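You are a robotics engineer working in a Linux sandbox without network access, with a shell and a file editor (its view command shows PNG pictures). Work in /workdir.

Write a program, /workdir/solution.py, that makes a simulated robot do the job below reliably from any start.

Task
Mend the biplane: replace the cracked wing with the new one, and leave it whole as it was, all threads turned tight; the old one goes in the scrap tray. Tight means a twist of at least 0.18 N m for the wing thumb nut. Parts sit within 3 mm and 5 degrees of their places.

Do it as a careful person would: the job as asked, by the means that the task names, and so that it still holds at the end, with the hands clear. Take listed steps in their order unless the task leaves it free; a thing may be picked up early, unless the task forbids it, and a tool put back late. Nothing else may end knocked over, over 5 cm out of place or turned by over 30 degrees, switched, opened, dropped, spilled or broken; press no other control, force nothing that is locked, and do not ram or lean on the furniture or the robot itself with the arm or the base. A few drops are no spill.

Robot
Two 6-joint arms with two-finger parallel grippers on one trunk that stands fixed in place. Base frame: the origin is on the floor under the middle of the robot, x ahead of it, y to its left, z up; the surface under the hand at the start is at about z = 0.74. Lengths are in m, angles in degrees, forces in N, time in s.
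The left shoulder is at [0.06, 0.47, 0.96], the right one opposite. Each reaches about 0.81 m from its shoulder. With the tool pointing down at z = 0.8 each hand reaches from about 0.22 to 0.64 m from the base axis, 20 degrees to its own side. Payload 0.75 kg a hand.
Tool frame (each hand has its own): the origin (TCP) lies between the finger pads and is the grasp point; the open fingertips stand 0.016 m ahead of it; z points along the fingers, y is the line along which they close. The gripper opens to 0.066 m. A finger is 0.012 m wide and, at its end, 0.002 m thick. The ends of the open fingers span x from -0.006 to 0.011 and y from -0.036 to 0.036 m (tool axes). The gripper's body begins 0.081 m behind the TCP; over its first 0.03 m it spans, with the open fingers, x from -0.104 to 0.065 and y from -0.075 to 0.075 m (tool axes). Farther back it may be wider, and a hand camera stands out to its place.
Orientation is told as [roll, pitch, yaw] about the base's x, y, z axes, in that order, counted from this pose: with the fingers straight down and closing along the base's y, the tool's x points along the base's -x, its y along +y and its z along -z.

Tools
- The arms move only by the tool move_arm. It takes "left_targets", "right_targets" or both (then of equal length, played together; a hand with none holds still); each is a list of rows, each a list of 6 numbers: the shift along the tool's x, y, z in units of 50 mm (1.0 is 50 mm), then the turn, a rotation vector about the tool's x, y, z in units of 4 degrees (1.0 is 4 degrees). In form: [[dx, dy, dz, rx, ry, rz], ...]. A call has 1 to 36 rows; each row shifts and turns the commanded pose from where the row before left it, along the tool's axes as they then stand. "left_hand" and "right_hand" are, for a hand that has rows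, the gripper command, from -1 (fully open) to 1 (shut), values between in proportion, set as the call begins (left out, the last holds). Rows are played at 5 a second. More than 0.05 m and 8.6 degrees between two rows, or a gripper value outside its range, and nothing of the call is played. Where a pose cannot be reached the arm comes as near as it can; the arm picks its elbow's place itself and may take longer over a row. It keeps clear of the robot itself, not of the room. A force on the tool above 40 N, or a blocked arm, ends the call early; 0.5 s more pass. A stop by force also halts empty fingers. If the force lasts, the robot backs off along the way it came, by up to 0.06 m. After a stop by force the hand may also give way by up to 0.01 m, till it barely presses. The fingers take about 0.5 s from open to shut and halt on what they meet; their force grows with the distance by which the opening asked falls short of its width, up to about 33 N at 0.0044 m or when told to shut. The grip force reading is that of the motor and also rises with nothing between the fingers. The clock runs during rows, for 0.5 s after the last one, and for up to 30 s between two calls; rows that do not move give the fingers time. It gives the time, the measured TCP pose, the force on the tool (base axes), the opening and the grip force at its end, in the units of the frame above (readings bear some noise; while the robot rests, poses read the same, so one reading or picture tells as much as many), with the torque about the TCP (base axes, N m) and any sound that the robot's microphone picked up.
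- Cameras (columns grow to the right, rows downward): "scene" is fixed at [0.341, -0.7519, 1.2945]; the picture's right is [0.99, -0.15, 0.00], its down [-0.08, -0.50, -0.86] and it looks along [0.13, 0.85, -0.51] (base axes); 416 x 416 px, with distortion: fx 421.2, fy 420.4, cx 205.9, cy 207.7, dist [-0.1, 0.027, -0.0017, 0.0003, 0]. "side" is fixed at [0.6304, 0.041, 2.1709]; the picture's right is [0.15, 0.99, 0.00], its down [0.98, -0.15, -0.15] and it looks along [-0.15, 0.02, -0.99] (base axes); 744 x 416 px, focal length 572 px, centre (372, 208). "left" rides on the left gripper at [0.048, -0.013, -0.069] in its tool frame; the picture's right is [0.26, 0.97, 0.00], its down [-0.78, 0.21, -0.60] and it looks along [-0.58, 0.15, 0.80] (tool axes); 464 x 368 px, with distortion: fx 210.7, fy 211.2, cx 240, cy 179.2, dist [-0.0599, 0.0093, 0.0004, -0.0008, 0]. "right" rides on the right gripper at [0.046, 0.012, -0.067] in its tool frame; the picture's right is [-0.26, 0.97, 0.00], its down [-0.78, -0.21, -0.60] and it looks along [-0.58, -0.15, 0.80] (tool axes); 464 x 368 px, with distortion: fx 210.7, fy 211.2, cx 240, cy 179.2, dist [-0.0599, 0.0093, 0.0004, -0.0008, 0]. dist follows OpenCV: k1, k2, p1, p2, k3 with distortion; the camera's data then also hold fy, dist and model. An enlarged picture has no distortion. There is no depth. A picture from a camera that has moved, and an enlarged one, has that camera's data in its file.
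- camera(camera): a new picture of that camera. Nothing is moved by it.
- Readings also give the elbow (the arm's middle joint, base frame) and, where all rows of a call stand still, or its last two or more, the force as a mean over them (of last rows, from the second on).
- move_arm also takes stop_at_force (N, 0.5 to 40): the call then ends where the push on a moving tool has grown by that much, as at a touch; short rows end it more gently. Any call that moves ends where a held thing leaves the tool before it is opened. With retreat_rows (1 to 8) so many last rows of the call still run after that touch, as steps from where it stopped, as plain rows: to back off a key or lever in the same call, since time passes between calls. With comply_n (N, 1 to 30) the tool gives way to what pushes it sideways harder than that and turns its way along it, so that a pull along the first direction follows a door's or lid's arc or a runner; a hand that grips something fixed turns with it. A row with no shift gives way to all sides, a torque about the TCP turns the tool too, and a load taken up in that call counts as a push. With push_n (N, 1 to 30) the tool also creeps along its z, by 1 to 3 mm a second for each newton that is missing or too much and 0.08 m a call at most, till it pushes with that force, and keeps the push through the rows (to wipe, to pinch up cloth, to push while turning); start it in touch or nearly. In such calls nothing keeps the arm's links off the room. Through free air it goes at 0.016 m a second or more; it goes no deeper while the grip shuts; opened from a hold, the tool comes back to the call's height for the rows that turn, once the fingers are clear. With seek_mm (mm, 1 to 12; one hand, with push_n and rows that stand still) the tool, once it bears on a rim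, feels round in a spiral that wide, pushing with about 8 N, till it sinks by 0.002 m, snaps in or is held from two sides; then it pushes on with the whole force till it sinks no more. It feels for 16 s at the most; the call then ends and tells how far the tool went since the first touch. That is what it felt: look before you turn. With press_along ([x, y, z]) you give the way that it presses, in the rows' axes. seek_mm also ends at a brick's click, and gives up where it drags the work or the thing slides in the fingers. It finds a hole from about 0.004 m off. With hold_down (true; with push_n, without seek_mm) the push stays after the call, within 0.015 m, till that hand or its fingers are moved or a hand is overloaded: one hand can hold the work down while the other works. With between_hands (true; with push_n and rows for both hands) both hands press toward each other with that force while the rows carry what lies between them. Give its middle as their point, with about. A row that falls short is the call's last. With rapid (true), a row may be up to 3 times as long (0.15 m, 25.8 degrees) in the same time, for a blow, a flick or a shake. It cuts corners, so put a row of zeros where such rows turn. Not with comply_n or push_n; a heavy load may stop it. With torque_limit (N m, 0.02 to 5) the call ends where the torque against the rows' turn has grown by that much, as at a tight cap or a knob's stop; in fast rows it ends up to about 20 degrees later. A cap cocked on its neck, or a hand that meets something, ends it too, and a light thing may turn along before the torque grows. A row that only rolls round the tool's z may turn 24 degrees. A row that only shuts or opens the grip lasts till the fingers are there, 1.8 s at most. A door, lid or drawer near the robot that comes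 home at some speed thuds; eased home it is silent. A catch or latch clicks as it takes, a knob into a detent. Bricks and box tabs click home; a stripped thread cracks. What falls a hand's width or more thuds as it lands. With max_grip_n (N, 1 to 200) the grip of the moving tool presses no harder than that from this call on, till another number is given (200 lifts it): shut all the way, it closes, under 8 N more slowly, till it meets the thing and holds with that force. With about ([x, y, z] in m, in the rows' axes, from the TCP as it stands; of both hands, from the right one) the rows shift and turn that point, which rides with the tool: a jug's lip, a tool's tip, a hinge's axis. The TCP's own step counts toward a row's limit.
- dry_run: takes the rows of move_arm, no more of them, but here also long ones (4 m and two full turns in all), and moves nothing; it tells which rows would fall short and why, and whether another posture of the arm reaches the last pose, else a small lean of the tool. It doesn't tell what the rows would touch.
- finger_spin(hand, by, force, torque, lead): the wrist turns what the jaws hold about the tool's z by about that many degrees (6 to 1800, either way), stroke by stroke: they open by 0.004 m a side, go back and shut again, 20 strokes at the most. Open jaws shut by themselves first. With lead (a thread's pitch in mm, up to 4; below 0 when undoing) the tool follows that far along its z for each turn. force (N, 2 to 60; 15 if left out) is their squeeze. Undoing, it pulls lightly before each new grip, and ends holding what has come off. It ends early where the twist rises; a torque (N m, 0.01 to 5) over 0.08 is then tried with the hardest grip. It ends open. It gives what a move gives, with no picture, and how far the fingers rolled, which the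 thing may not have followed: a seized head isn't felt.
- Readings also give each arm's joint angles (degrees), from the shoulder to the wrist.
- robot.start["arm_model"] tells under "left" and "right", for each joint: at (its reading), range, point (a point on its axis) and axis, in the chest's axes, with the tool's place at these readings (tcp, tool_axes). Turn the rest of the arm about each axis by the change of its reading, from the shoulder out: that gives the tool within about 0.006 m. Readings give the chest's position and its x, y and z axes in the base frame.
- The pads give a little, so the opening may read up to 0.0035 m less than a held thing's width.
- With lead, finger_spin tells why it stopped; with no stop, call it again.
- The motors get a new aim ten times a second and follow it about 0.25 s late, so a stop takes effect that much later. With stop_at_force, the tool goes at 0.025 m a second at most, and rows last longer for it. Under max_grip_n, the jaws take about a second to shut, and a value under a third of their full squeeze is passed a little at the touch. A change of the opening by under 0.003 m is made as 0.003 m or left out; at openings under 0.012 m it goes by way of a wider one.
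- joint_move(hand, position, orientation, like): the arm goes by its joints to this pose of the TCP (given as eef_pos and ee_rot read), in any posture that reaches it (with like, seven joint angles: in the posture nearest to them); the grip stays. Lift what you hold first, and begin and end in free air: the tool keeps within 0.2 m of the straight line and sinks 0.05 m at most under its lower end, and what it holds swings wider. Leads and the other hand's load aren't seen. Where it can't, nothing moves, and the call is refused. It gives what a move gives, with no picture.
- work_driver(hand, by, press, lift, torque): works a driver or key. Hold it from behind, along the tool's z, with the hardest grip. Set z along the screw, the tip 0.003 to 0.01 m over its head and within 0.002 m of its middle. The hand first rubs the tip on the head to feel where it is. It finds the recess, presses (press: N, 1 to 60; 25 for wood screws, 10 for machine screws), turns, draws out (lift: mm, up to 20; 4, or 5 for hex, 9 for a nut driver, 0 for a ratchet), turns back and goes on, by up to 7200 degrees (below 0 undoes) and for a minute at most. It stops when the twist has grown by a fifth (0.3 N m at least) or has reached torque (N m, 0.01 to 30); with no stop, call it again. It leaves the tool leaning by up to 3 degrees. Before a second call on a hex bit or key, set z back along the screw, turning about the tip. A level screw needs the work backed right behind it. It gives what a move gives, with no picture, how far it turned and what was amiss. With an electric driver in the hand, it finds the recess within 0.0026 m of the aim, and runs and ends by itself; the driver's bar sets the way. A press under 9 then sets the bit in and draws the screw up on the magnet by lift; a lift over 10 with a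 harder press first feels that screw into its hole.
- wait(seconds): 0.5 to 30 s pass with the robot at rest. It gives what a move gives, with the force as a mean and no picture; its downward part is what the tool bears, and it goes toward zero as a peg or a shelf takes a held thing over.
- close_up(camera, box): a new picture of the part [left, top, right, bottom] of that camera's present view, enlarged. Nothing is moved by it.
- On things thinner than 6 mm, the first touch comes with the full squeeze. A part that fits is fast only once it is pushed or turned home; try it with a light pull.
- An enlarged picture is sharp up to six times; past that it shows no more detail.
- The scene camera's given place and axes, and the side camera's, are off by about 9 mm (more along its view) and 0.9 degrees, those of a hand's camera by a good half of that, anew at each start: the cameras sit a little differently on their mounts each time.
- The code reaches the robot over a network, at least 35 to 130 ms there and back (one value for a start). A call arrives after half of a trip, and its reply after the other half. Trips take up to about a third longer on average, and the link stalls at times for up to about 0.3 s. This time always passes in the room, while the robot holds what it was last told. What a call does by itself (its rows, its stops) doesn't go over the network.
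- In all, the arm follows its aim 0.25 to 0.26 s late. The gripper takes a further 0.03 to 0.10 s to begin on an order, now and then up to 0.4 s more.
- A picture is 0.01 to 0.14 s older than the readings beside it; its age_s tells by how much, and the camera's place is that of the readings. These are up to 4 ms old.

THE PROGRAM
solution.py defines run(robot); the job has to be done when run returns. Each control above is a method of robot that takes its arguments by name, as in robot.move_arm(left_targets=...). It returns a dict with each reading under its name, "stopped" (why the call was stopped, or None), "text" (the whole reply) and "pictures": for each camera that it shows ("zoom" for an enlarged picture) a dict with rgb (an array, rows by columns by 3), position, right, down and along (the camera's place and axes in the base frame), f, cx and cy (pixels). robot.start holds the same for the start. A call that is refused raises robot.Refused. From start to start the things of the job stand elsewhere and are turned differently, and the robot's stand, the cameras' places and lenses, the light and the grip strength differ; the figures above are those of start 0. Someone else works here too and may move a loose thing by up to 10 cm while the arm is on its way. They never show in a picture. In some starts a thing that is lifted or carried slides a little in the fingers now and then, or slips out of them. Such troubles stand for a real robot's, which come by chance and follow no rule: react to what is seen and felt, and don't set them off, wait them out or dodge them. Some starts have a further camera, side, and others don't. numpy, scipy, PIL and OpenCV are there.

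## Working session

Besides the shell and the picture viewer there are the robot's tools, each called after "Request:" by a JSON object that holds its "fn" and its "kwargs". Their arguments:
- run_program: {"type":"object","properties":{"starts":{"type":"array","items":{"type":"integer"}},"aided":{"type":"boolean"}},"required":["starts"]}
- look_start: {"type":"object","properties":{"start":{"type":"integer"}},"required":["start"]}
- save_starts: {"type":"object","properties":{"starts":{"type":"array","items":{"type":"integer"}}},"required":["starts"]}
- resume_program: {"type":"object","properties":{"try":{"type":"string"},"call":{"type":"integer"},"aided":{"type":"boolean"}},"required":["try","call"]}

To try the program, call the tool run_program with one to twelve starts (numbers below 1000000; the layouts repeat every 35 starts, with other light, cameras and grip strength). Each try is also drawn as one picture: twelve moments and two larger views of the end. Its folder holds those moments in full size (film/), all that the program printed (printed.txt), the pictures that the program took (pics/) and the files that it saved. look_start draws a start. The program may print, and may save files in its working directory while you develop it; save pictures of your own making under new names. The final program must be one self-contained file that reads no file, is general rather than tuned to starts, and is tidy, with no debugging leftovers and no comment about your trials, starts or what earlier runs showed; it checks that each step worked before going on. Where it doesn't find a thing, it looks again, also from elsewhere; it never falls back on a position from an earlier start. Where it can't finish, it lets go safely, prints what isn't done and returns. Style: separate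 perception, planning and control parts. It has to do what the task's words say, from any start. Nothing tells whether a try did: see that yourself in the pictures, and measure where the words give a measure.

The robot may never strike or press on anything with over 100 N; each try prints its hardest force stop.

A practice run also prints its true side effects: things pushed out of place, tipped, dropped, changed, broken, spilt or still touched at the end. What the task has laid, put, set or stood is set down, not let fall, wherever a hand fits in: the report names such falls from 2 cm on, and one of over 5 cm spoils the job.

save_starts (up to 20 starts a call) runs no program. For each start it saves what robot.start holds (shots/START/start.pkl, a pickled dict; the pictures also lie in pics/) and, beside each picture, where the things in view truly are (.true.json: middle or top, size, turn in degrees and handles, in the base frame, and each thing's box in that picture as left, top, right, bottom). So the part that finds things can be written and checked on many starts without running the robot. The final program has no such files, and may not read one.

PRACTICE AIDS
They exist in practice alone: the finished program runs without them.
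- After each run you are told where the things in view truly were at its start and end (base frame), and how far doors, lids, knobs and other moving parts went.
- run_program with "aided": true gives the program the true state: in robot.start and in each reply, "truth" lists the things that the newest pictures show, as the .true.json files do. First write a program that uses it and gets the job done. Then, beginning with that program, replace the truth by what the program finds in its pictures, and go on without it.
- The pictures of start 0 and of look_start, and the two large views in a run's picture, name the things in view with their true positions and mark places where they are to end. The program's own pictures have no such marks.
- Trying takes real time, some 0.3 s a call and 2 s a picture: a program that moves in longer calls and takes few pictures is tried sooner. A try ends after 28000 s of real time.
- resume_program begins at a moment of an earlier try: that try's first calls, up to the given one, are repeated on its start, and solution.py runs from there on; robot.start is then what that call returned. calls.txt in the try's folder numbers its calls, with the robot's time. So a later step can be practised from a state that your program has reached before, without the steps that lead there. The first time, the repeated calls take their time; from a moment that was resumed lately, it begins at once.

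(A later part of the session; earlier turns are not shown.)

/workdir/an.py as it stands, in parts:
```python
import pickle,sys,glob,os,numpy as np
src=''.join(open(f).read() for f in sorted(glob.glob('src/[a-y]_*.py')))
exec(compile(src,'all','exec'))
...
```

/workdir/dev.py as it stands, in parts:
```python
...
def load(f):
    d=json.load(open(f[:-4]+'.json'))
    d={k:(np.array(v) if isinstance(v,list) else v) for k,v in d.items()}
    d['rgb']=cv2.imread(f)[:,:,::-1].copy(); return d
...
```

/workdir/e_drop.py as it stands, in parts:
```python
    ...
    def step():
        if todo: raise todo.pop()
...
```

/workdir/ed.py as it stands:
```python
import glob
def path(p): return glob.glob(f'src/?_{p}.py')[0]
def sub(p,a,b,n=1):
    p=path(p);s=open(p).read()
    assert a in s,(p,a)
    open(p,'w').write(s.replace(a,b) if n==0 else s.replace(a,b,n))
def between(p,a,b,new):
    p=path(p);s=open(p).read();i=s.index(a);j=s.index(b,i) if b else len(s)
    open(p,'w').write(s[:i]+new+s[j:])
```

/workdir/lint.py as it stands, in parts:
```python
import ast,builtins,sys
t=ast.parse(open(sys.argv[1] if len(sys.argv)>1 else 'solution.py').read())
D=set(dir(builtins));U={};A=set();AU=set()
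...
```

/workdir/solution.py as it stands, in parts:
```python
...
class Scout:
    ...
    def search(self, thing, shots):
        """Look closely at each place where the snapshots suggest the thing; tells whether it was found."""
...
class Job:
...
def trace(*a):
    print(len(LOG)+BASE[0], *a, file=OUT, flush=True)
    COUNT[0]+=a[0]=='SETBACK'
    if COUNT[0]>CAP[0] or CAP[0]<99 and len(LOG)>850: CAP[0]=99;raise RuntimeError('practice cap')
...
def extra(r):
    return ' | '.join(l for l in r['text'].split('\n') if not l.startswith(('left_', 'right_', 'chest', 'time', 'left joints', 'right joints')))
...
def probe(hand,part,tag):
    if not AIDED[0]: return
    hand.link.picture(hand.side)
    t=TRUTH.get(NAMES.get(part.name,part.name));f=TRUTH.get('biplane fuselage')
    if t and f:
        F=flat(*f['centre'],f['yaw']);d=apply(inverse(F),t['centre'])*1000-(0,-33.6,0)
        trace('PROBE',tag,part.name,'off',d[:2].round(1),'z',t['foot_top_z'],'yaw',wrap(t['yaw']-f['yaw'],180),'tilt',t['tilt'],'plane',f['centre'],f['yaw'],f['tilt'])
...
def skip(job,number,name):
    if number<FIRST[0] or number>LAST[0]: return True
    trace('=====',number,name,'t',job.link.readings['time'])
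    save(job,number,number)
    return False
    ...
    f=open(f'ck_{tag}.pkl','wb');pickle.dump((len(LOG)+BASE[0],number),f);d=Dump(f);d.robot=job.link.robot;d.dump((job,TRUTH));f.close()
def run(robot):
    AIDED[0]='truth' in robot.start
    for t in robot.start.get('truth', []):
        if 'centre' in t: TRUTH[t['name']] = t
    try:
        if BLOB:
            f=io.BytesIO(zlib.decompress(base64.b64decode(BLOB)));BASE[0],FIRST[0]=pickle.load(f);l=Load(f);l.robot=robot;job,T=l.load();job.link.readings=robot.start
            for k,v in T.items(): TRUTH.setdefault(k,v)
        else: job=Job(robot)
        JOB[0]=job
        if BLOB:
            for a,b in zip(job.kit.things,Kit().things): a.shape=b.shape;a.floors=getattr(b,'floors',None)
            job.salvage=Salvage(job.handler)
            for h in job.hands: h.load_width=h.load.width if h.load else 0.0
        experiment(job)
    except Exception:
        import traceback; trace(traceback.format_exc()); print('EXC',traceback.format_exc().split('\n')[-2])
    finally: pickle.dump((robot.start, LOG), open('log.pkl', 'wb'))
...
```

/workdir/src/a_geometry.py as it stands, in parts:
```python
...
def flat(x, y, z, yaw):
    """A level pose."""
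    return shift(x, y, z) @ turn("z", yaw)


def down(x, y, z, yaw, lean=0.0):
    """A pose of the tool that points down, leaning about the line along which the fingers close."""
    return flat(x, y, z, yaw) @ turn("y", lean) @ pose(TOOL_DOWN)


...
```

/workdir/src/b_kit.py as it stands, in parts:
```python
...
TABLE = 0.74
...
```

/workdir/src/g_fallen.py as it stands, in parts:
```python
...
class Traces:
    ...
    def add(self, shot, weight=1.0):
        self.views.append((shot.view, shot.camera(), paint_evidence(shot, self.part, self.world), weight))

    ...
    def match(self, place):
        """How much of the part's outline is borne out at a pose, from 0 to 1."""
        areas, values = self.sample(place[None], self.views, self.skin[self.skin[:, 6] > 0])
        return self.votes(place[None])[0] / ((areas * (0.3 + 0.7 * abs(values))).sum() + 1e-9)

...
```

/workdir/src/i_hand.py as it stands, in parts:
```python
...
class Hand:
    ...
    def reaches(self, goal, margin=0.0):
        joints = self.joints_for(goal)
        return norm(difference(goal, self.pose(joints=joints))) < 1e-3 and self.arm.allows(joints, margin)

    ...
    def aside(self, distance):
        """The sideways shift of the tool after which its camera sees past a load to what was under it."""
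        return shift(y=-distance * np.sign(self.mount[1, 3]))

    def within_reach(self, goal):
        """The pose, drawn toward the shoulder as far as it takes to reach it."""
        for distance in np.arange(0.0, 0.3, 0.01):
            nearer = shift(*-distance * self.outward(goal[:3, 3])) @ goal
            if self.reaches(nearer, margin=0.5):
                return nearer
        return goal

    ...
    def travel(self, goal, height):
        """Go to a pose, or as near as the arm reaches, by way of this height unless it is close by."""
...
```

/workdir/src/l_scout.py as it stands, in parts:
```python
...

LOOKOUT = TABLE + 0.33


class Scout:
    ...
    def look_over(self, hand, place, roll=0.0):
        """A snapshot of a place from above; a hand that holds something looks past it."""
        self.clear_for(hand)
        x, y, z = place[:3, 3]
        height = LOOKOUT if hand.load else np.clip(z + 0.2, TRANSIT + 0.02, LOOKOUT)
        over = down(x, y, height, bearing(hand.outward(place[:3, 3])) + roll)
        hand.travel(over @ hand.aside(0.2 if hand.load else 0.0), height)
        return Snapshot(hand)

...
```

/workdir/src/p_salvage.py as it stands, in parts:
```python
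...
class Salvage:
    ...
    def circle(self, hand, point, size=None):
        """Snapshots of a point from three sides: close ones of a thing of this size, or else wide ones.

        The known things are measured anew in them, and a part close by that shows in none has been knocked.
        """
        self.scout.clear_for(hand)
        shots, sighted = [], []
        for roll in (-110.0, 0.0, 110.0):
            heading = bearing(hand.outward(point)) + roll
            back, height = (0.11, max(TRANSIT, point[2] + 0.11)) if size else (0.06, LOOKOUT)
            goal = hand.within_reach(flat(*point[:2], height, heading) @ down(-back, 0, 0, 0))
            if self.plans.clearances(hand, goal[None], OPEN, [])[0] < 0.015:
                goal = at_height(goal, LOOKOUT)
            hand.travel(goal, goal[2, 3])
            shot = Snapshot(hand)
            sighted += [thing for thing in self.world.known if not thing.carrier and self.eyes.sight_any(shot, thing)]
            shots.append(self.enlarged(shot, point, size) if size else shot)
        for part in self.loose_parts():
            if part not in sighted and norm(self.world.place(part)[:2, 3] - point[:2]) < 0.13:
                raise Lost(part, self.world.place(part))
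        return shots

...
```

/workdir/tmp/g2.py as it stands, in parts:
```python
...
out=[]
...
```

View /workdir/tmp/a.png

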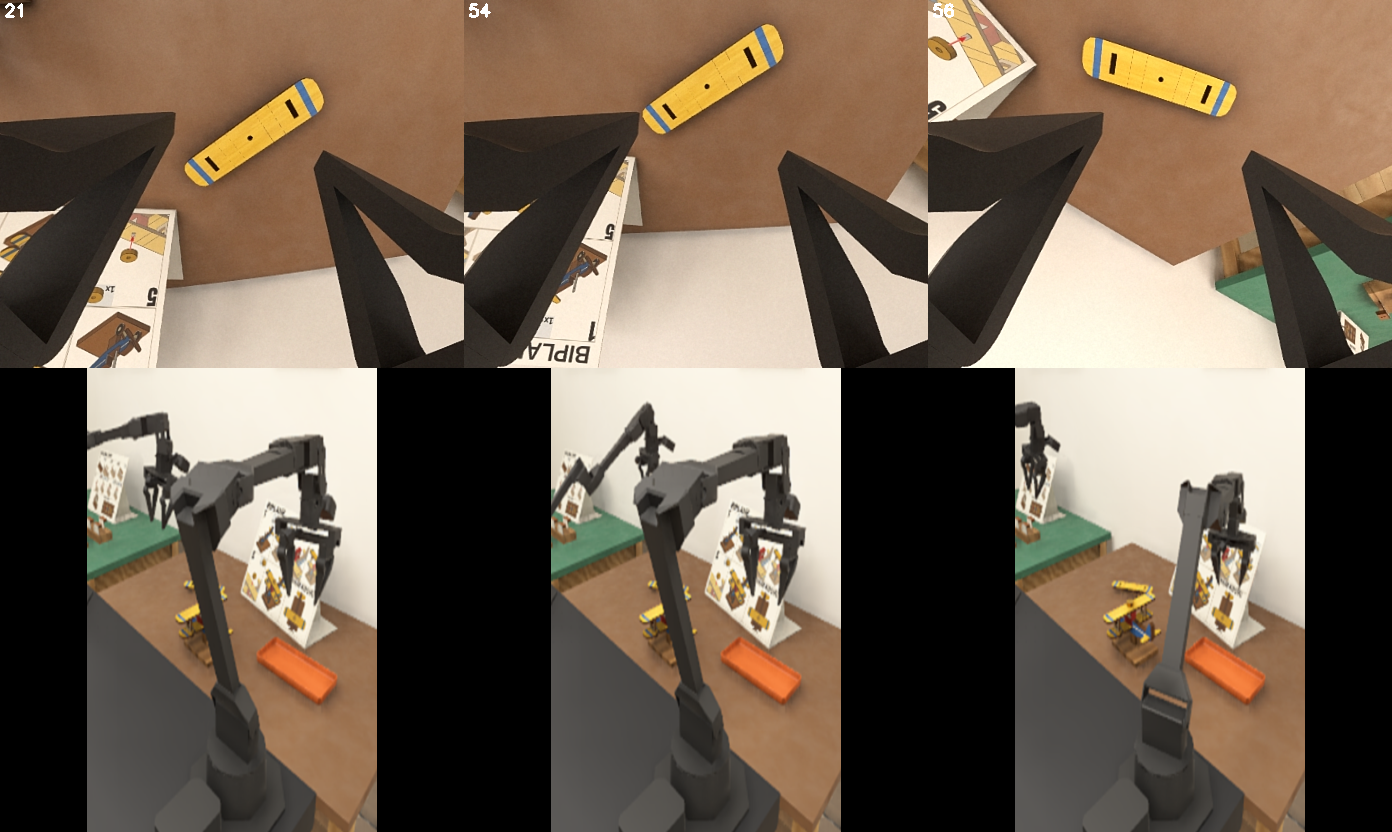

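```bash
cd /workdir && python3 - <<'EOF'
import pickle,numpy as np
for run in ('053_start110','052_start110'):
  st,L=pickle.load(open(f'runs/{run}/log.pkl','rb'))
  for n,name,k,r,rd in L:
    if n in(21,24,54): print(n,{a:b for a,b in r['pictures']['left'].items() if a in('age_s','position')},[ (a,b) for a,b in r.items() if a not in('pictures',)][:3])
    if n in(20,): print(np.round(k['left_targets'],2))
EOF
sed -n 18,26p runs/053_start110/calls.txt | cut -c1-100
```

```text
[[-0.57 -0.34  0.15 -0.02 -0.05  0.4 ]
 [-0.5  -0.32  0.1  -0.04 -0.17  0.42]
 [-0.5  -0.3   0.11 -0.04 -0.17  0.42]
 [-0.51 -0.28  0.11 -0.05 -0.18  0.42]
 [-0.52 -0.26  0.12 -0.08 -0.18  0.42]
 [-0.52 -0.26  0.12 -0.03 -0.18  0.5 ]
 [-0.53 -0.24  0.12 -0.02 -0.18  0.42]
 [-0.51 -0.22  0.13 -0.03 -0.09  0.42]
 [-0.54 -0.21  0.13 -0.02 -0.18  0.42]
 [-0.54 -0.19  0.13 -0.01 -0.18  0.42]
 [-0.55 -0.17  0.14 -0.01 -0.18  0.42]
 [-0.55 -0.16  0.14 -0.   -0.18  0.42]
 [-0.54 -0.14  0.15  0.   -0.18  0.41]
 [ 0.    0.    0.    0.    0.    0.  ]
 [ 0.01  0.01 -0.12  0.03 -0.14 -0.06]]
21 {'position': array([0.5393, 0.265 , 1.0315]), 'age_s': 0.084} [('stopped', None), ('text', 'taken'), ('taken', '')]
24 {'position': array([0.3603, 0.0942, 1.1331]), 'age_s': 0.069} [('stopped', None), ('text', 'taken'), ('taken', '')]
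54 {'position': array([0.5504, 0.2867, 1.0436]), 'age_s': 0.076} [('stopped', None), ('text', 'taken'), ('taken', '')]
[[-0.57 -0.34  0.15 -0.02 -0.05  0.39]
 [-0.5  -0.32  0.1  -0.04 -0.17  0.42]
 [-0.51 -0.3   0.11 -0.04 -0.17  0.42]
 [-0.51 -0.28  0.11 -0.05 -0.18  0.42]
 [-0.52 -0.26  0.11 -0.08 -0.18  0.42]
 [-0.52 -0.26  0.12 -0.03 -0.18  0.5 ]
 [-0.53 -0.24  0.12 -0.02 -0.18  0.42]
 [-0.51 -0.22  0.13 -0.03 -0.09  0.42]
 [-0.54 -0.21  0.13 -0.02 -0.18  0.42]
 [-0.54 -0.19  0.13 -0.01 -0.18  0.42]
 [-0.55 -0.17  0.14 -0.01 -0.18  0.42]
 [-0.55 -0.16  0.14 -0.   -0.18  0.42]
 [-0.54 -0.14  0.15  0.   -0.18  0.42]
 [-0.    0.    0.    0.    0.    0.  ]
 [ 0.01  0.01 -0.12  0.03 -0.14 -0.06]]
21 {'position': array([0.5395, 0.2646, 1.0343]), 'age_s': 0.061} [('stopped', None), ('text', 'taken'), ('taken', '')]
18 26.8 s move_arm
19 26.9 s camera
20 33.7 s move_arm
21 33.7 s camera
22 40.5 s move_arm
23 43.3 s move_arm
24 43.3 s camera
25 47.6 s move_arm
26 47.6 s cameraTraceback (most recent call last):
  File "<stdin>", line 5, in <module>
KeyError: 'pictures'
```

```bash
cd /workdir && cat > tmp/s5.py <<'EOF'
import pickle,glob,re,numpy as np
rows=[]
for d in sorted(glob.glob('runs/04[358]_*')+glob.glob('runs/05[23]_*')):
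    st,L=pickle.load(open(d+'/log.pkl','rb'));L={x[0]:x for x in L}
    seen=set()
    for l in open(d+'/out.txt'):
        m=re.match(r'(\d+) update (new wing|upper wing|cracked wing) (\d+) ([\d.]+) \[(.*)\] ([\d.]+)',l)
        if m and int(m[3])>120 and float(m[4])>.8:
            n=int(m[1])
            if n in seen or L[n][1]!='camera': continue
            seen.add(n);side=L[n][2]['camera'];j=L[n][4][side+'_joint angles'];v=np.array(m[5].split(),float)
            rows.append((d[5:],n,side,j[1],j[3],v[2],np.hypot(v[3],v[4]),float(m[6])))
R=np.array([r[3:] for r in rows])
for a,b in((0,20),(20,22),(22,24),(24,27),(27,32),(32,45),(45,70),(70,180)):
    k=(R[:,1]>=a)&(R[:,1]<b)
    if k.any(): print(a,b,k.sum(),'|dz| 50/90/max',np.percentile(abs(R[k,2]),[50,90,100]).round(1),'surprise',np.percentile(R[k,4],[50,90,100]).round(0))
for r in rows:
    if abs(r[5])>9 and '110' not in r[0]: print(r[:6],round(r[6],1),r[7])
EOF
python3 tmp/s5.py
```

```text
0 20 6 |dz| 50/90/max [ 2.1 10.9 16.5] surprise [ 35. 132. 174.]
20 22 8 |dz| 50/90/max [ 1.7  8.8 22.3] surprise [ 6. 75. 78.]
22 24 15 |dz| 50/90/max [1.4 7.4 9.1] surprise [10. 76. 97.]
24 27 34 |dz| 50/90/max [ 2.2  5.6 12.4] surprise [ 6. 59. 98.]
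27 32 83 |dz| 50/90/max [ 1.   6.2 21.6] surprise [  5.  88. 263.]
32 45 104 |dz| 50/90/max [ 1.   3.7 11.2] surprise [  4.  14. 139.]
45 70 701 |dz| 50/90/max [0.3 1.6 6.2] surprise [ 2.  7. 67.]
70 180 842 |dz| 50/90/max [0.4 1.6 4.2] surprise [ 2.  8. 51.]
('045_start89', 433, 'left', 37.2, 32.3, np.float64(11.2)) 0.7 28.7
('045_start94', 327, 'left', 59.0, 19.5, np.float64(-16.54)) 4.4 174.0
```

```bash
cd /workdir && cat > tmp/e10.py <<'EOF'
import sys; sys.path.insert(0,'.')
from ed import *
sub('hand','''    def within_reach(self, goal):
        """The pose, drawn toward the shoulder as far as it takes to reach it."""''','''    def within_reach(self, goal, margin=0.5):
        """The pose, drawn toward the shoulder as far as it takes to reach it."""''')
sub('hand','''            if self.reaches(nearer, margin=0.5):''','''            if self.reaches(nearer, margin):''')
sub('scout','''        hand.travel(over @ hand.aside(0.2 if hand.load else 0.0), height)''','''        hand.travel(hand.within_reach(over @ hand.aside(0.2 if hand.load else 0.0), VIEW_MARGIN), height)''')
sub('scout','''LOOKOUT = TABLE + 0.33
''','''LOOKOUT = TABLE + 0.33
VIEW_MARGIN = 3.0  # keeps the elbow bent: a stretched arm places its camera badly
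''')
sub('salvage','''hand.within_reach(flat(*point[:2], height, heading) @ down(-back, 0, 0, 0))''','''hand.within_reach(flat(*point[:2], height, heading) @ down(-back, 0, 0, 0), VIEW_MARGIN)''')
EOF
python3 tmp/e10.py; cat src/m_work.py src/n_nut.py src/o_scrap.py
```

```text
# =============================================================================
# Control: handling the parts
# =============================================================================

JAM_PIVOT, MOST_PIVOT = 3.0, 8.0
STAGE, HOVER = 0.02, 5.5 * MM
SIDESTEPS = [turn("z", yaw) @ shift(x=size * MM) @ turn("z", -yaw)
             for size, yaws in ((0.0, (0, 0)), (0.9, (0, 180, 90, 270)), (1.7, (45, 225, 135, 315))) for yaw in yaws]
TWISTS = [turn("z", yaw) for yaw in (0.0, 0.7, -0.7, 1.5, -1.5, 2.5, -2.5)]


class Handler:
    """Picks parts up, sets them down, and threads them on the stud."""

    def __init__(self, kit, scout, room):
        self.kit, self.scout, self.room = kit, scout, room
        self.eyes, self.world = scout.eyes, scout.world
        self.taken_from, self.misses = {}, {}

    def seats(self, part):
        """The poses that a part may have on the stud."""
        plane, wing = self.world.place(self.kit.plane), self.eyes.top_wing()
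        guide = self.world.place(wing) if wing and part is self.kit.upper_wing else plane
        seat = flat(plane[0, 3], plane[1, 3], part.seat, yaw_of(guide) + 180 * (guide[:3, 0] @ plane[:3, 0] < 0))
        keeps_its_way = part in (self.kit.cabin, self.kit.upper_wing)
        return [seat] if keeps_its_way else [seat @ turn("z", yaw) for yaw in turns_of(part.shape)]

    def approach(self, hand, part, hold):
        """Bring the open hand down to a part, measuring on the way; the function `hold` gives the grasp."""
        self.scout.clear_for(hand)
        over = self.world.place(part) @ hold()
        hand.travel(at_height(over, min(TRANSIT, over[2, 3] + 0.12)), TRANSIT)
        self.scout.check(hand, part)
        hand.travel(shift(z=0.025) @ self.world.place(part) @ hold(), TRANSIT)
        self.scout.check(hand, part)
        goal = self.world.place(part) @ hold()
        hand.ease(goal, step=0.01)
        hand.servo(lambda: goal, MM, twist=1.5, tries=6)

    def pick(self, hand, part, seats=()):
        hold = self.room.choose_grasp(hand, part, seats)
        self.approach(hand, part, lambda: hold)
        place = self.world.place(part)
        hand.grip(part, place)
        hand.load_pose = shift(y=-hand.load_pose[1, 3]) @ hand.load_pose
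        if part is self.kit.new_wing and part.level > REST_TOP and not part.carrier:
            self.room.fixtures = self.room.fixtures or [apply(place, WING_REST)]
        self.taken_from[part] = None if part.carrier else place
        carrier, part.carrier = part.carrier, None
        self.world.forget(part)
        if carrier:
            self.draw_off(hand)
        self.lift(hand, TRANSIT if carrier else hand.pose()[2, 3] + 0.02)
        self.eyes.sight_load(Snapshot(hand))

    def turns_in_fingers(self, hand):
        """Measure the held part; tells whether something has tipped it since it was last measured."""
        before = hand.load_pose
        self.eyes.sight_load(Snapshot(hand))
        return tilt_of(inverse(before) @ hand.load_pose) > JAM_PIVOT

    def draw_off(self, hand):
        """Take the held part off the stud by stages; where it jams, go back before the plane comes along."""
        part, start = hand.load, hand.pose()
        self.world.loosen(self.kit.plane, 0.003, 3.0)
        for _ in range(4):
            for rise in np.arange(0.0, STUD_TIP + part.bore + 6 * MM - self.height_of_load(hand), STAGE):
                hand.ease(hand.within_reach(shift(z=rise + STAGE) @ start), step=0.008)
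                if self.turns_in_fingers(hand):
                    break
            else:
                return
            trace("JAM", part.name, rise)  #DEV
            hand.ease(shift(z=rise) @ start)
            self.eyes.sight_load(Snapshot(hand))
            self.world.loosen(self.kit.plane, 0.005, 8.0)
            held = hand.pose() @ hand.load_pose
            start = hand.within_reach(flat(*held[:3, 3], yaw_of(held)) @ inverse(hand.load_pose))
            hand.ease(start)
        hand.let_go()
        raise Dropped(part, held, "jams on the stud")

    def lift(self, hand, height):
        hand.ease(hand.within_reach(at_height(hand.pose(), height)), step=0.008)

    def put(self, hand, place, floor, within=None):
        """Set the held part down with its top at this pose, on a floor of this height, maybe `within` a thing."""
        part = hand.load
        if within:
            relative = inverse(self.world.place(within)) @ place
            hand.travel(shift(z=0.06) @ place @ inverse(hand.load_pose), TRANSIT)
            self.eyes.sight(Snapshot(hand), within)
            place = self.world.place(within) @ relative
        hand.travel(shift(z=0.02) @ place @ inverse(hand.load_pose), TRANSIT)
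        self.eyes.sight_load(Snapshot(hand))
        goal = place @ inverse(hand.load_pose)
        goal = shift(z=max(floor - apply(goal, FINGERTIPS)[:, 2].min(), 0.0)) @ goal
        hand.ease(shift(z=-MM) @ goal)
        laid = hand.pose() @ hand.load_pose
        hand.let_go(part.width + 0.014)
        part.level = floor + part.height
        self.world.put(part, laid, 0.003, 3.0)
        hand.move(hand.within_reach(shift(z=0.04) @ hand.pose()))
        hand.set_grip(OPEN)

    def park(self, hand):
        """Set the held part down where it came from, or on a free spot."""
        part, origin = hand.load, self.taken_from.pop(hand.load, None)
        if origin is None:
            self.room.reserve(hand, part, self.world.place(self.kit.plane)[:3, 3])
        spot = self.room.spots[part] if origin is None else origin
        spots = [spot @ turn("z", yaw) for yaw in turns_of(part.shape)]
        best = self.room.best_tool(hand, [spot @ inverse(hand.load_pose) for spot in spots], but=[part])
        self.put(hand, spots[best], spot[2, 3] - part.height)
        self.room.spots.pop(part, None)
        self.scout.check(hand, part)

    def unload(self, hand):
        """Empty the hand, and take it up clear of the work."""
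        if hand.load and not hand.load.carrier:
            if hand.pose()[2, 3] < TRANSIT - 0.01:
                self.lift(hand, TRANSIT)
            self.park(hand)
        elif hand.load or hand.reading("width") < OPEN - 3 * MM:
            hand.press(hand.joints(), 0.0)
            hand.let_go()
        hand.rise(TRANSIT)

    def height_of_load(self, hand):
        return (hand.pose() @ hand.load_pose)[2, 3]

    def line_up(self, hand, which, level, offset, hover):
        """Bring the held part to where a dip takes its top to this level over the stud; tells whether it got there."""
        part = hand.load
        for count in range(5):
            self.scout.glance(hand, self.kit.plane)
            contact = at_height(self.seats(part)[which], level) @ offset @ inverse(hand.load_pose)
            mouth = apply(hand.load_pose, (0, 0, -part.bore))
            miss = apply(hand.before_dip(contact, hover), mouth) - apply(hand.pose(), mouth)
            if count == 4 or count and norm(miss[:2]) < 0.65 * MM:
                trace("lined up", count, miss * 1000, np.degrees(hand.miss(contact)[3:]))  #DEV
                return norm(miss[:2]) < 1.5 * MM
            hand.servo(lambda: hand.before_dip(contact, hover), 0.4 * MM, rise=1.5 * MM, twist=0.7, point=mouth)

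    def dip_past(self, hand, level):
        """Dip till the top of the held part is well under this level; tells whether it got there."""
        part, before = hand.load, hand.load_pose
        depth = level - self.height_of_load(hand)
        for _ in range(3):
            hand.dip(5.5 * MM - depth)
            self.eyes.sight_load(Snapshot(hand))
            last, depth = depth, level - self.height_of_load(hand)
            trace("dip", part.name, round(depth * 1000, 1), "off", apply(inverse(self.seats(part)[0]) @ hand.pose() @ hand.load_pose, (0, 0, -part.bore))[:2] * 1000, "pivot", round(tilt_of(hand.load_pose), 1), hand.reading("ft_force"))  #DEV
            if depth > 3 * MM or depth < last + 0.7 * MM or tilt_of(inverse(before) @ hand.load_pose) > JAM_PIVOT:
                break
        return depth > 2.2 * MM

    def sink_past(self, hand, which, level, offsets, hover=HOVER):
        """Lower the held part past a level at which it may catch, trying these offsets in turn."""
        part, catch = hand.load, (hand.load, level)
        for _ in range(5):
            if tilt_of(hand.load_pose) > MOST_PIVOT and self.taken_from.get(part) is not None and self.misses.get(catch):
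                raise Setback(f"the {part.name} has turned in the fingers")
            hand.ease(at_height(self.seats(part)[which], level + hover) @ inverse(hand.load_pose))
            if self.line_up(hand, which, level, offsets[self.misses.get(catch, 0) % len(offsets)], hover):
                probe(hand, part, "hover")  #DEV
                if self.dip_past(hand, level):
                    return
                probe(hand, part, "blocked")  #DEV
                self.misses[catch] = self.misses.get(catch, 0) + 1
                self.world.loosen(self.kit.plane, 0.001, 1.0)
        raise Setback(f"the {part.name} does not go on")

    def thread_on(self, hand):
        """Get the hole of the held part over the stud's tip; tells which of its seats it is to take."""
        part, plane = hand.load, self.kit.plane
        self.scout.clear_for(hand)
        clear = STUD_TIP + part.height + 0.012
        tools = [at_height(seat, clear) @ inverse(hand.load_pose) for seat in self.seats(part)]
        which = self.room.best_tool(hand, tools, but=self.world.known)
        hand.travel(tools[which] @ hand.aside(0.06), TRANSIT)
        self.scout.check(hand, plane)
        hand.move(at_height(self.seats(part)[which], clear) @ inverse(hand.load_pose))
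        self.scout.glance(hand, plane)
        self.sink_past(hand, which, STUD_TIP + part.bore, SIDESTEPS)
        return which

    def settle(self, hand, which):
        """Slide the held part down the stud; tells whether it got to its seat."""
        part = hand.load
        for depth, play in ((2 * MM, 1.5 * MM), (4.5 * MM, 2.5 * MM)):
            hand.ease(shift(z=-depth) @ self.seats(part)[which] @ inverse(hand.load_pose), step=0.004)
            self.eyes.sight_load(Snapshot(hand))
            trace("seat", part.name, round((self.height_of_load(hand) - part.seat) * 1000, 1), hand.reading("ft_force"))  #DEV
            if self.height_of_load(hand) < part.seat + play:
                return True
        return False

    def work_past_gate(self, hand, which):
        """Try the held part at slight turns where it has caught on its way down; tells whether it got to its seat."""
        part = hand.load
        probe(hand, part, "caught")  #DEV
        if self.height_of_load(hand) < part.gate - 3 * MM:
            return False
        self.world.loosen(self.kit.plane, 0.002, 2.0)
        on_the_stud = STUD_TIP + part.bore - part.gate
        try:
            self.sink_past(hand, which, part.gate, TWISTS, min(HOVER, on_the_stud / 4))
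        except Dropped:
            raise
        except Setback:
            return False
        return self.settle(hand, which)

    def mount(self, hand):
        """Thread the held part on the stud, and let go of it as far down as it goes."""
        part = hand.load
        which = self.thread_on(hand)
        seated = self.settle(hand, which) or self.work_past_gate(hand, which)
        seat = self.seats(part)[which]
        hand.let_go()
        self.enter_mounted(part, seat)
        hand.move(hand.within_reach(shift(z=0.04) @ hand.pose()))
        if not seated or (self.eyes.rise_of(self.scout.check(hand, part), part) or 0.0) > 4 * MM:
            probe(hand, part, "unseated")  #DEV
            part.carrier = None
            raise Dropped(part, seat, "may not sit on its seat")
        probe(hand, part, "released")  #DEV

    def enter_mounted(self, part, seat):
        relative = inverse(self.world.place(self.kit.plane)) @ seat
        part.carrier, part.level = self.kit.plane, part.seat
        self.taken_from.pop(part, None)
        self.world.put(part, turn("z", yaw_of(relative)), 0.3 * MM, 2.0)
        self.world.loosen(self.kit.plane, 0.003, 3.0)


# =============================================================================
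# Control: the thumb nut
# =============================================================================

PITCH = MM
ROLL_END = 162.0
TURNING_DEPTH = 8 * MM  # keeps the fingertips from rubbing on the wing
LIGHT_PRESS, DRAWING_PRESS, FIRM_PRESS = 6.0, 8.5, 10.5
BINDING, JUST_TIGHT, TIGHT, VERY_TIGHT = 0.14, 0.22, 0.245, 0.33  # N m as read, which takes in some friction of the wrist


class NutWork:
    """Turns the thumb nut stroke by stroke, leaning on it so that the light plane does not turn along."""

    def __init__(self, handler):
        self.handler, self.scout, self.room = handler, handler.scout, handler.room
        self.kit, self.eyes, self.world, self.nut = handler.kit, handler.eyes, handler.world, handler.kit.nut
        self.on_thread = True

    def hold(self, hand, roll, depth):
        """The grasp on the nut that has the wrist at this roll."""
        hold = grasp(self.nut, depth=depth)
        return hold @ turn("z", roll - hand.wrist_roll(self.world.place(self.nut) @ hold))

    def stroke(self, hand, degrees, rate=23.5, **options):
        """Turn the held nut; tells whether it turned all the way."""
        start = hand.wrist_roll()
        complete = hand.roll(degrees, rate, **options)
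        self.nut.level = np.clip(self.nut.level - PITCH * (hand.wrist_roll() - start) / 360, self.nut.seat, self.nut.gate)
        trace("stroke", round(hand.wrist_roll() - start), round(self.nut.level, 4), round(hand.twist(), 3), hand.reading("ft_force"), round(hand.pose()[2, 3], 4))  #DEV
        return complete

    def release(self, hand, width=OPEN):
        hand.press(hand.joints(), 0.0)
        hand.let_go(width)

    def grip(self, hand, roll, depth=TURNING_DEPTH):
        """Take a new grip on the mounted nut, with the wrist at this roll."""
        if hand.load:
            self.release(hand, 0.045)
            hand.roll(roll - hand.wrist_roll())
            self.world.loosen(self.kit.plane, 0.001, 2.0)
            self.scout.check(hand, self.kit.plane)
            goal = self.world.place(self.nut) @ self.hold(hand, roll, depth)
            hand.servo(lambda: goal, MM, rise=1.5 * MM, twist=1.2, tries=8)
        else:
            self.handler.approach(hand, self.nut, lambda: self.hold(hand, roll, depth))
        hand.grip(self.nut, self.world.place(self.nut))

    def undo(self, hand):
        """Unscrew the nut; ends with it in the hand, clear of the stud."""
        nut, stuck = self.nut, True
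        for _ in range(16):
            last_stroke = nut.level > nut.gate - 0.5 * PITCH
            self.grip(hand, ROLL_END, nut.depth - MM if last_stroke else TURNING_DEPTH)
            posture = hand.joints()
            if stuck:
                level = nut.level
                hand.press(posture, FIRM_PRESS)
                self.stroke(hand, -20.0, rate=3.0)
                stuck = hand.twist() < -BINDING
                if stuck:
                    nut.level = level
                    continue
            if nut.level < nut.gate or self.on_thread:
                hand.press(posture, LIGHT_PRESS)
                self.stroke(hand, -ROLL_END - hand.wrist_roll(), torque_limit=0.15)
            if last_stroke and self.comes_off(hand):
                return
        raise Setback("the thumb nut does not come off")

    def comes_off(self, hand):
        """Lift the nut; if the plane comes along, set it down again."""
        nut = self.nut
        hand.press(hand.joints(), 0.0)
        start = hand.pose()
        hand.load_pose = inverse(start) @ self.world.place(nut)
        nut.carrier, self.on_thread = None, False
        self.world.forget(nut)
        hand.ease(shift(z=0.016) @ start, step=0.004)
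        self.world.loosen(self.kit.plane, 0.002, 3.0)
        rise = self.eyes.rise_of(Snapshot(hand), self.kit.upper_wing)
        if rise is not None and abs(rise) < 5 * MM:
            return True
        nut.carrier, self.on_thread = self.kit.plane, True
        self.world.known.append(nut)
        hand.ease(start, step=0.004)
        return False

    def carry_plane(self, hand, target):
        """Lift the plane a little by its tight nut, and set it down at this pose."""
        plane, start = self.kit.plane, self.world.place(self.nut)
        ends = start, target @ inverse(self.world.place(plane)) @ start
        outward = bearing(hand.outward(start[:3, 3])) - yaw_of(start)
        holds = [grasp(self.nut, outward, lean) for lean in range(0, -36, -5)]
        holds = [hold for hold in holds if all(hand.reaches(shift(z=0.03) @ end @ hold, margin=2.0) for end in ends)]
        if not holds:
            raise Setback("the plane is out of reach")
        self.handler.approach(hand, self.nut, lambda: holds[0])
        hand.grip(self.nut, self.world.place(self.nut))
        goal = target @ inverse(self.world.place(plane)) @ hand.pose()
        hand.move(shift(z=0.01) @ hand.pose(), step=0.004)
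        hand.move(shift(z=0.01) @ goal, step=0.005)
        hand.ease(goal, step=0.003)
        hand.let_go()
        self.world.put(plane, target, 0.005, 5.0)
        hand.move(hand.within_reach(shift(z=0.03) @ hand.pose()))
        if not self.eyes.sight_plane(Snapshot(hand)):
            self.scout.find(plane, target, hand)

    def start_thread(self, hand):
        which = self.handler.thread_on(hand)
        self.handler.enter_mounted(self.nut, self.handler.seats(self.nut)[which])
        self.nut.level = self.nut.gate

    def run_down(self, hand):
        """Turn the held nut as far as the wrist rolls; tells whether it met its seat."""
        near_seat = self.nut.level < self.nut.seat + 1.3 * PITCH
        hand.press(hand.joints(), FIRM_PRESS)
        return not self.stroke(hand, ROLL_END - hand.wrist_roll(), 5.0 if near_seat else 23.5, torque_limit=0.12)

    def rubs(self, hand):
        """Whether the fingertips have slid down to the wing, where their friction would pass for the nut's."""
        return hand.pose()[2, 3] - FINGERTIP < self.kit.upper_wing.seat + MM

    def draw_up(self, hand, force):
        """Turn on by small steps; gives the most twist that the nut took over three steps in a row."""
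        hand.press(hand.joints(), force)
        twists, most = [], 0.0
        while most < VERY_TIGHT and len(twists) < 24 and sum(twist > BINDING for twist in twists) < 12:
            hand.roll(3.0)
            if self.rubs(hand) or hand.reading("width") < self.nut.width - 2.5 * MM:
                break
            twists.append(hand.twist())
            most = max(most, sum(twists[-3:]) / 3)
        trace("draw up", force, round(most, 3), np.array(twists), hand.reading("ft_force"), hand.reading("finger_force"), hand.reading("width"), round(hand.pose()[2, 3], 4))  #DEV
        return most

    def tighten(self, hand):
        """Run the nut down, and draw it up till it takes the full twist also with a new grip."""
        plane, force, draws, heading = self.kit.plane, DRAWING_PRESS, [], None
        for stroke in range(16):
            if stroke or not hand.load:
                self.grip(hand, -ROLL_END)
            if draws and abs(wrap(yaw_of(self.world.place(plane)) - heading)) > 4.0:
                force += 3.0
            if not draws and not self.run_down(hand):
                continue
            if hand.wrist_roll() > ROLL_END - 75:
                self.grip(hand, 0.0)
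            heading = yaw_of(self.world.place(plane))
            most = self.draw_up(hand, force)
            self.world.loosen(plane, 0.001, 8.0)
            if most > BINDING:
                draws.append(most)
            if most > JUST_TIGHT and self.nut.level > self.nut.seat + 2 * PITCH:
                self.undo(hand)
                raise Setback("the thumb nut bound before its seat")
            if len(draws) > 1 and max(draws) >= (TIGHT if len(draws) < 4 else JUST_TIGHT):
                self.release(hand)
                self.nut.level = self.nut.seat
                hand.move(hand.within_reach(shift(z=0.04) @ hand.pose()))
                return
            if len(draws) == 5:
                break
        raise Setback("the thumb nut does not come tight")


# =============================================================================
# Control: passing the cracked wing to the other hand
# =============================================================================

MEETING_POINT = (0.36, 0.0, TABLE + 0.29)


def hand_over(giver, taker, eyes):
    """The giver holds the wing upright between the arms, and the taker grips it from its other face."""
    wing = giver.load
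    hold = grasp(wing, 0.0 if giver.load_pose[0, 0] < 0 else 180.0, depth=2 * wing.height)
    giver.travel(down(*MEETING_POINT, 90 * giver.sign, 90) @ inverse(hold) @ inverse(giver.load_pose), LOOKOUT - 0.05)
    eyes.sight_load(Snapshot(giver))
    face = giver.pose() @ giver.load_pose @ shift(z=-wing.height) @ turn("x", 180)
    hold = hold @ shift(x=2 * wing.aside)
    taker.move(face @ hold @ shift(z=-0.11))
    try:
        face = sight_face(taker, eyes, wing, face, grid(0.04, 0.04, (-0.02, 0.02)))
        taker.move(face @ hold @ shift(z=-0.04))
        face = sight_face(taker, eyes, wing, face, np.zeros((1, 3)))
        taker.ease(face @ hold, step=0.01)
        giver.play([STILL])
        taker.grip(wing, face)
    except Setback:
        taker.move(taker.pose() @ shift(z=-0.07))
        raise
    giver.let_go()
    giver.move(giver.pose() @ shift(z=-0.07))


def sight_face(hand, eyes, wing, face, shifts):
    """The pose of the wing in the other hand, searched for round these shifts of a guess."""
    shot = Snapshot(hand)
    shot.view.screen_off(shot.own_solids())
    for offset in sorted(shifts, key=norm):
        fit = eyes.fit_near(shot, wing.shape, inverse(shot.camera()) @ face @ shift(*offset), 0.024)
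        if fit.good:
            trace("handover", fit.matched, round(fit.share, 2), to_vector(inverse(face) @ shot.camera() @ fit.placed) * S6)  #DEV
            return shot.camera() @ fit.placed
    raise Setback(f"the {hand.side} hand does not see the {wing.name}")
```

```bash
cd /workdir && cat > head.txt <<'EOF'
"""Mends the biplane: the cracked wing goes in the scrap tray, the new one on the plane, and the thumb nut is turned tight.

The thumb nut, the upper wing, the cabin and the lower wing are stacked on a stud. One hand takes them off and puts
them on again; the other lays the cracked wing in the tray.

Perception  fits models of the parts to the pictures of the hands' cameras, and keeps a map of the things together
            with the errors of the arms' readings.
Planning    chooses grasps, and free spots on the table.
Control     moves the hands and handles the parts. Each step is checked; one that fails raises a Setback, upon which
            the job looks again, picks up what has fallen, and repeats the step.

Lengths are in metres and poses are 4 x 4 matrices, unless it says otherwise.
"""

EOF
cat > finalize.py <<'EOF'
import glob,re,sys
text=open('head.txt').read()+''.join(open(f).read() for f in sorted(glob.glob('src/[a-y]_*.py')))
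lines=[l.rstrip() for l in text.split('\n') if not l.rstrip().endswith('#DEV')]
text='\n'.join(lines).rstrip()+'\n\n\ndef run(robot):\n    Job(robot).run()\n'
text=re.sub(r'\n{4,}','\n\n\n',text)
compile(text,'solution','exec')
for w in ('trace(','probe(','DEV','S6','extra(','report_','skip('): assert not re.search(r'(?<![a-z_])'+re.escape(w),text),w
open(sys.argv[1] if len(sys.argv)>1 else 'solution.py','w').write(text)
print(len(text.split('\n')),'lines; >120:',sum(len(l)>120 for l in text.split('\n')),'>130:',sum(len(l)>130 for l in text.split('\n')),'max',max(map(len,text.split('\n'))))
EOF
python3 finalize.py tmp/final.py; cat lint.py | head -30; python3 -c "import pyflakes" ; python3 -c "import black"; python3 -c "import yapf"; sed -n 1,125p tmp/final.py; cat src/e_chart.py
```

```text
2757 lines; >120: 47 >130: 8 max 138
import ast,builtins,sys
t=ast.parse(open(sys.argv[1] if len(sys.argv)>1 else 'solution.py').read())
D=set(dir(builtins));U={};A=set();AU=set()
for n in ast.walk(t):
    if isinstance(n,(ast.FunctionDef,ast.ClassDef)): D.add(n.name);A.add(n.name)
    elif isinstance(n,ast.arg): D.add(n.arg)
    elif isinstance(n,ast.alias): D.add((n.asname or n.name).split('.')[0])
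    elif isinstance(n,ast.ExceptHandler) and n.name: D.add(n.name)
    elif isinstance(n,ast.Name):
        if isinstance(n.ctx,ast.Load): U.setdefault(n.id,n.lineno)
        else: D.add(n.id)
    elif isinstance(n,ast.Attribute): (AU if isinstance(n.ctx,ast.Load) else A).add(n.attr)
print('undefined',{k:v for k,v in U.items() if k not in D})
print('unused',sorted(k for k in (D|A)-set(dir(builtins)) if k not in U and k not in AU and not k.startswith('_')))
"""Mends the biplane: the cracked wing goes in the scrap tray, the new one on the plane, and the thumb nut is turned tight.

The thumb nut, the upper wing, the cabin and the lower wing are stacked on a stud. One hand takes them off and puts
them on again; the other lays the cracked wing in the tray.

Perception  fits models of the parts to the pictures of the hands' cameras, and keeps a map of the things together
            with the errors of the arms' readings.
Planning    chooses grasps, and free spots on the table.
Control     moves the hands and handles the parts. Each step is checked; one that fails raises a Setback, upon which
            the job looks again, picks up what has fallen, and repeats the step.

Lengths are in metres and poses are 4 x 4 matrices, unless it says otherwise.
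"""

from itertools import islice, product

import cv2
import numpy as np
from scipy.ndimage import map_coordinates
from scipy.spatial import ConvexHull
from scipy.spatial.transform import Rotation

# =============================================================================
# Geometry helpers. Poses are 4x4 matrices, lengths metres, yaws degrees.
# =============================================================================

MM = 0.001
TOOL_DOWN = np.diag([-1.0, 1.0, -1.0])


def pose(rotation=None, position=(0.0, 0.0, 0.0)):
    matrix = np.eye(4)
    matrix[:3, 3] = position
    if rotation is not None:
        matrix[:3, :3] = rotation
    return matrix


def shift(x=0.0, y=0.0, z=0.0):
    return pose(None, (x, y, z))


def turn(axis, degrees):
    return pose(Rotation.from_euler(axis, degrees, degrees=True).as_matrix())


def flat(x, y, z, yaw):
    """A level pose."""
    return shift(x, y, z) @ turn("z", yaw)


def down(x, y, z, yaw, lean=0.0):
    """A pose of the tool that points down, leaning about the line along which the fingers close."""
    return flat(x, y, z, yaw) @ turn("y", lean) @ pose(TOOL_DOWN)


def inverse(matrix):
    rotation = matrix[:3, :3].T
    return pose(rotation, -rotation @ matrix[:3, 3])


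def apply(matrix, points):
    return np.asarray(points, float) @ matrix[:3, :3].T + matrix[:3, 3]


def from_vector(vector):
    """The pose of a shift and a rotation vector."""
    return pose(cv2.Rodrigues(np.array(vector[3:], float))[0], vector[:3])


def to_vector(matrix):
    return np.r_[matrix[:3, 3], Rotation.from_matrix(matrix[:3, :3]).as_rotvec()]


def difference(goal, now):
    """Shift and rotation vector from one pose to another, in base axes."""
    return np.r_[goal[:3, 3] - now[:3, 3], Rotation.from_matrix(goal[:3, :3] @ now[:3, :3].T).as_rotvec()]


def orthonormal(matrix):
    u, _, v = np.linalg.svd(matrix)
    return u @ v


def yaw_of(matrix):
    return bearing(matrix[:2, 0])


def tilt_of(matrix):
    return float(np.degrees(np.arccos(np.clip(abs(matrix[2, 2]), 0.0, 1.0))))


def at_height(matrix, z):
    return shift(z=z - matrix[2, 3]) @ matrix


def bearing(vector):
    return float(np.degrees(np.arctan2(vector[1], vector[0])))


def wrap(degrees, period=360.0):
    return (degrees + period / 2) % period - period / 2


def norm(vector):
    return float(np.linalg.norm(vector))


# =============================================================================
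# The kit: shapes of the things, in millimetres. A part's origin is the middle
# of the hole in its top face, with x along the wings' span and y to the tail.
# =============================================================================

TABLE = 0.74

# Weights of red, green and blue under which an edge shows best.
YELLOW, RED, BLUE = (0.4, 0.4, -0.8), (0.7, -0.9, 0.2), (-0.6, 0.0, 0.6)
SILVER, ORANGE, GREY = (-0.3, 0.0, 1.0), (1.0, -0.5, -0.5), (0.45, 0.35, 0.2)


def segment(a, b, side, colour, step=2.0, trim=0.8):
    """Samples of a straight edge: point, tangent, the side on which the colour is stronger, the colour."""
    a, b = np.array(a, float), np.array(b, float)
    length = norm(b - a)
    tangent = (b - a) / length
# =============================================================================
# Perception: the table from above, by colour
# =============================================================================

CELL = 4 * MM
CELLS = np.stack(np.meshgrid(np.arange(0.10, 0.92, CELL), np.arange(-0.80, 0.88, CELL), indexing="ij"), -1)
UNSEEN, OTHER, BARE, PALE = 0, 1, 2, 3
PAINTS = {"yellow": 4, "red": 5, "orange": 6}


def tones(view):
    """Each pixel's hue, saturation and lightness, taking those of the table in the same picture as the measure."""
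    red, green, blue = np.moveaxis(view.blurred(0.7), -1, 0)
    hue, saturation = (green - blue) / np.maximum(red - blue, 1), (red - blue) / np.maximum(red, 1)
    brown = (red > 60) & (hue > 0.3) & (hue < 0.54) & (saturation > 0.25) & (saturation < 0.62)
    table = [np.median(tone[brown]) for tone in (hue, saturation, red)] if brown.sum() > 500 else (0.45, 0.42, 125.0)
    return hue - table[0], saturation - table[1], red / table[2]


def classify(view, darkest=0.6):
    """Sort the pixels by their colour."""
    hue, saturation, light = tones(view)
    labels = np.full(hue.shape, OTHER, np.uint8)
    labels[(abs(hue) < 0.055) & (abs(saturation) < 0.12) & (light > 0.55) & (light < 1.4)] = BARE
    labels[(saturation < -0.2) & (light > 0.85)] = PALE
    vivid = (saturation > 0.12) & (light > darkest)
    labels[vivid & (hue > np.clip(0.3 - 0.5 * saturation, 0.1, 0.15))] = PAINTS["yellow"]
    labels[vivid & (hue < -0.22)] = PAINTS["red"]
    labels[vivid & (hue >= -0.22) & (hue < -0.03) & (saturation > 0.18)] = PAINTS["orange"]
    return labels


def morph(mask, operation, size):
    return cv2.morphologyEx(mask.astype(np.uint8), operation, np.ones((int(size),) * 2, np.uint8)) > 0


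def stencil(polygon, yaw, margin=0.0):
    """A polygon, turned and widened, as a kernel of cells about its origin."""
    half = int((np.linalg.norm(polygon, axis=1).max() + 0.03) / CELL)
    corners = polygon @ turn("z", yaw)[:2, :2].T / CELL + half
    fine = np.zeros((4 * (2 * half + 1),) * 2, np.uint8)
    corners = np.rint(4 * corners[:, ::-1] + 1.5).astype(np.int32)
    cv2.fillPoly(fine, [corners], 1)
    if margin:
        cv2.polylines(fine, [corners], True, 1, int(8 * margin / CELL))
    return cv2.resize(fine.astype(np.float32), None, fx=0.25, fy=0.25, interpolation=cv2.INTER_AREA)


class Snapshot:
    """A picture from a hand's camera, or an enlarged part of it, with the posture in which it was taken."""

    def __init__(self, hand, box=None):
        self.hand, self.side, self.joints = hand, hand.side, hand.joints()
        self.fingers = [apply(inverse(hand.mount), solid) for solid in Fingers(hand.reading("width")).solids]
        self.load, self.load_pose = hand.load, hand.load_pose
        self.view = hand.link.picture(hand.side, box)
        self._labels = None

    def camera(self, errors=None):
        return self.hand.pose(errors, self.joints) @ self.hand.mount

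    def own_solids(self):
        """The fingers and what they hold, in the camera's frame."""
        held = self.load.shape.solids if self.load else []
        return self.fingers + [apply(inverse(self.hand.mount) @ self.load_pose, solid) for solid in held]

    def chart(self, z):
        """The colour that shows at each cell of a level plane."""
        if self._labels is None:
            self._labels = classify(self.view)
        camera = self.camera()
        points = apply(inverse(camera), np.dstack([CELLS, np.full(CELLS.shape[:2], z)]))
        near = np.linalg.norm(points, axis=-1) < 2.8 * (camera[2, 3] - z)
        labels = self._labels[self.view.indices(self.view.project(points[near]))]
        chart = np.full(near.shape, UNSEEN, np.uint8)
        chart[near] = np.where(self.view.shows(points[near]), labels, UNSEEN)
        return chart


def find_patches(chart, shape, count=2):
    """Where the shape's patch of paint stands out from its surroundings: score, x, y and yaw of the best places."""
    painted = chart == PAINTS[shape.paint]
    inside = np.where(painted, 1.0, np.where(chart == UNSEEN, 0.0, -0.6)).astype(np.float32)
    around = np.select([painted | (chart == PALE), chart == BARE, chart == OTHER], [-1.0, 1.0, 0.5]).astype(np.float32)
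    yaws, scores = np.arange(0.0, shape.symmetry, 6.0), []
    for yaw in yaws:
        body = stencil(shape.patch, yaw)
        ring = stencil(shape.patch, yaw, 12 * MM) - stencil(shape.patch, yaw, 3 * MM)
        fill = cv2.filter2D(inside, -1, body / body.sum(), borderType=cv2.BORDER_CONSTANT)
        frame = cv2.filter2D(around, -1, ring / ring.sum(), borderType=cv2.BORDER_CONSTANT)
        scores.append(np.where(fill > 0.25, fill + frame, 0.0))
    best, best_yaw = np.max(scores, 0), yaws[np.argmax(scores, 0)]
    found = []
    while len(found) < count and best.max() > 0.6:
        cell = np.unravel_index(np.argmax(best), best.shape)
        found.append((float(best[cell]), *CELLS[cell], best_yaw[cell]))
        best[np.linalg.norm(CELLS - CELLS[cell], axis=-1) < 0.05] = 0
    return found


def chart_heights(charts):
    """A rough height above the table for each cell: none where it shows bare, much where something pale stands on it."""
    charts = np.array(charts)
    bare = (charts == BARE).sum(0) > 0.45 * (charts != UNSEEN).sum(0)
    bare = morph(morph(bare, cv2.MORPH_CLOSE, 3), cv2.MORPH_OPEN, 7)
    pale = morph(morph((charts == PALE).any(0) & ~bare, cv2.MORPH_OPEN, 3), cv2.MORPH_CLOSE, 21)
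    outline = np.zeros(bare.shape, np.uint8)
    if bare.any():
        cv2.fillConvexPoly(outline, cv2.convexHull(cv2.findNonZero(bare.astype(np.uint8))), 1)
    return np.where(pale & morph(outline, cv2.MORPH_ERODE, 7), 0.3, np.where(bare, 0.0, 0.03)).astype(np.float32)

Traceback (most recent call last):
  File "<string>", line 1, in <module>
    import pyflakes
ModuleNotFoundError: No module named 'pyflakes'
Traceback (most recent call last):
  File "<string>", line 1, in <module>
    import black
ModuleNotFoundError: No module named 'black'
Traceback (most recent call last):
  File "<string>", line 1, in <module>
    import yapf
ModuleNotFoundError: No module named 'yapf'
```

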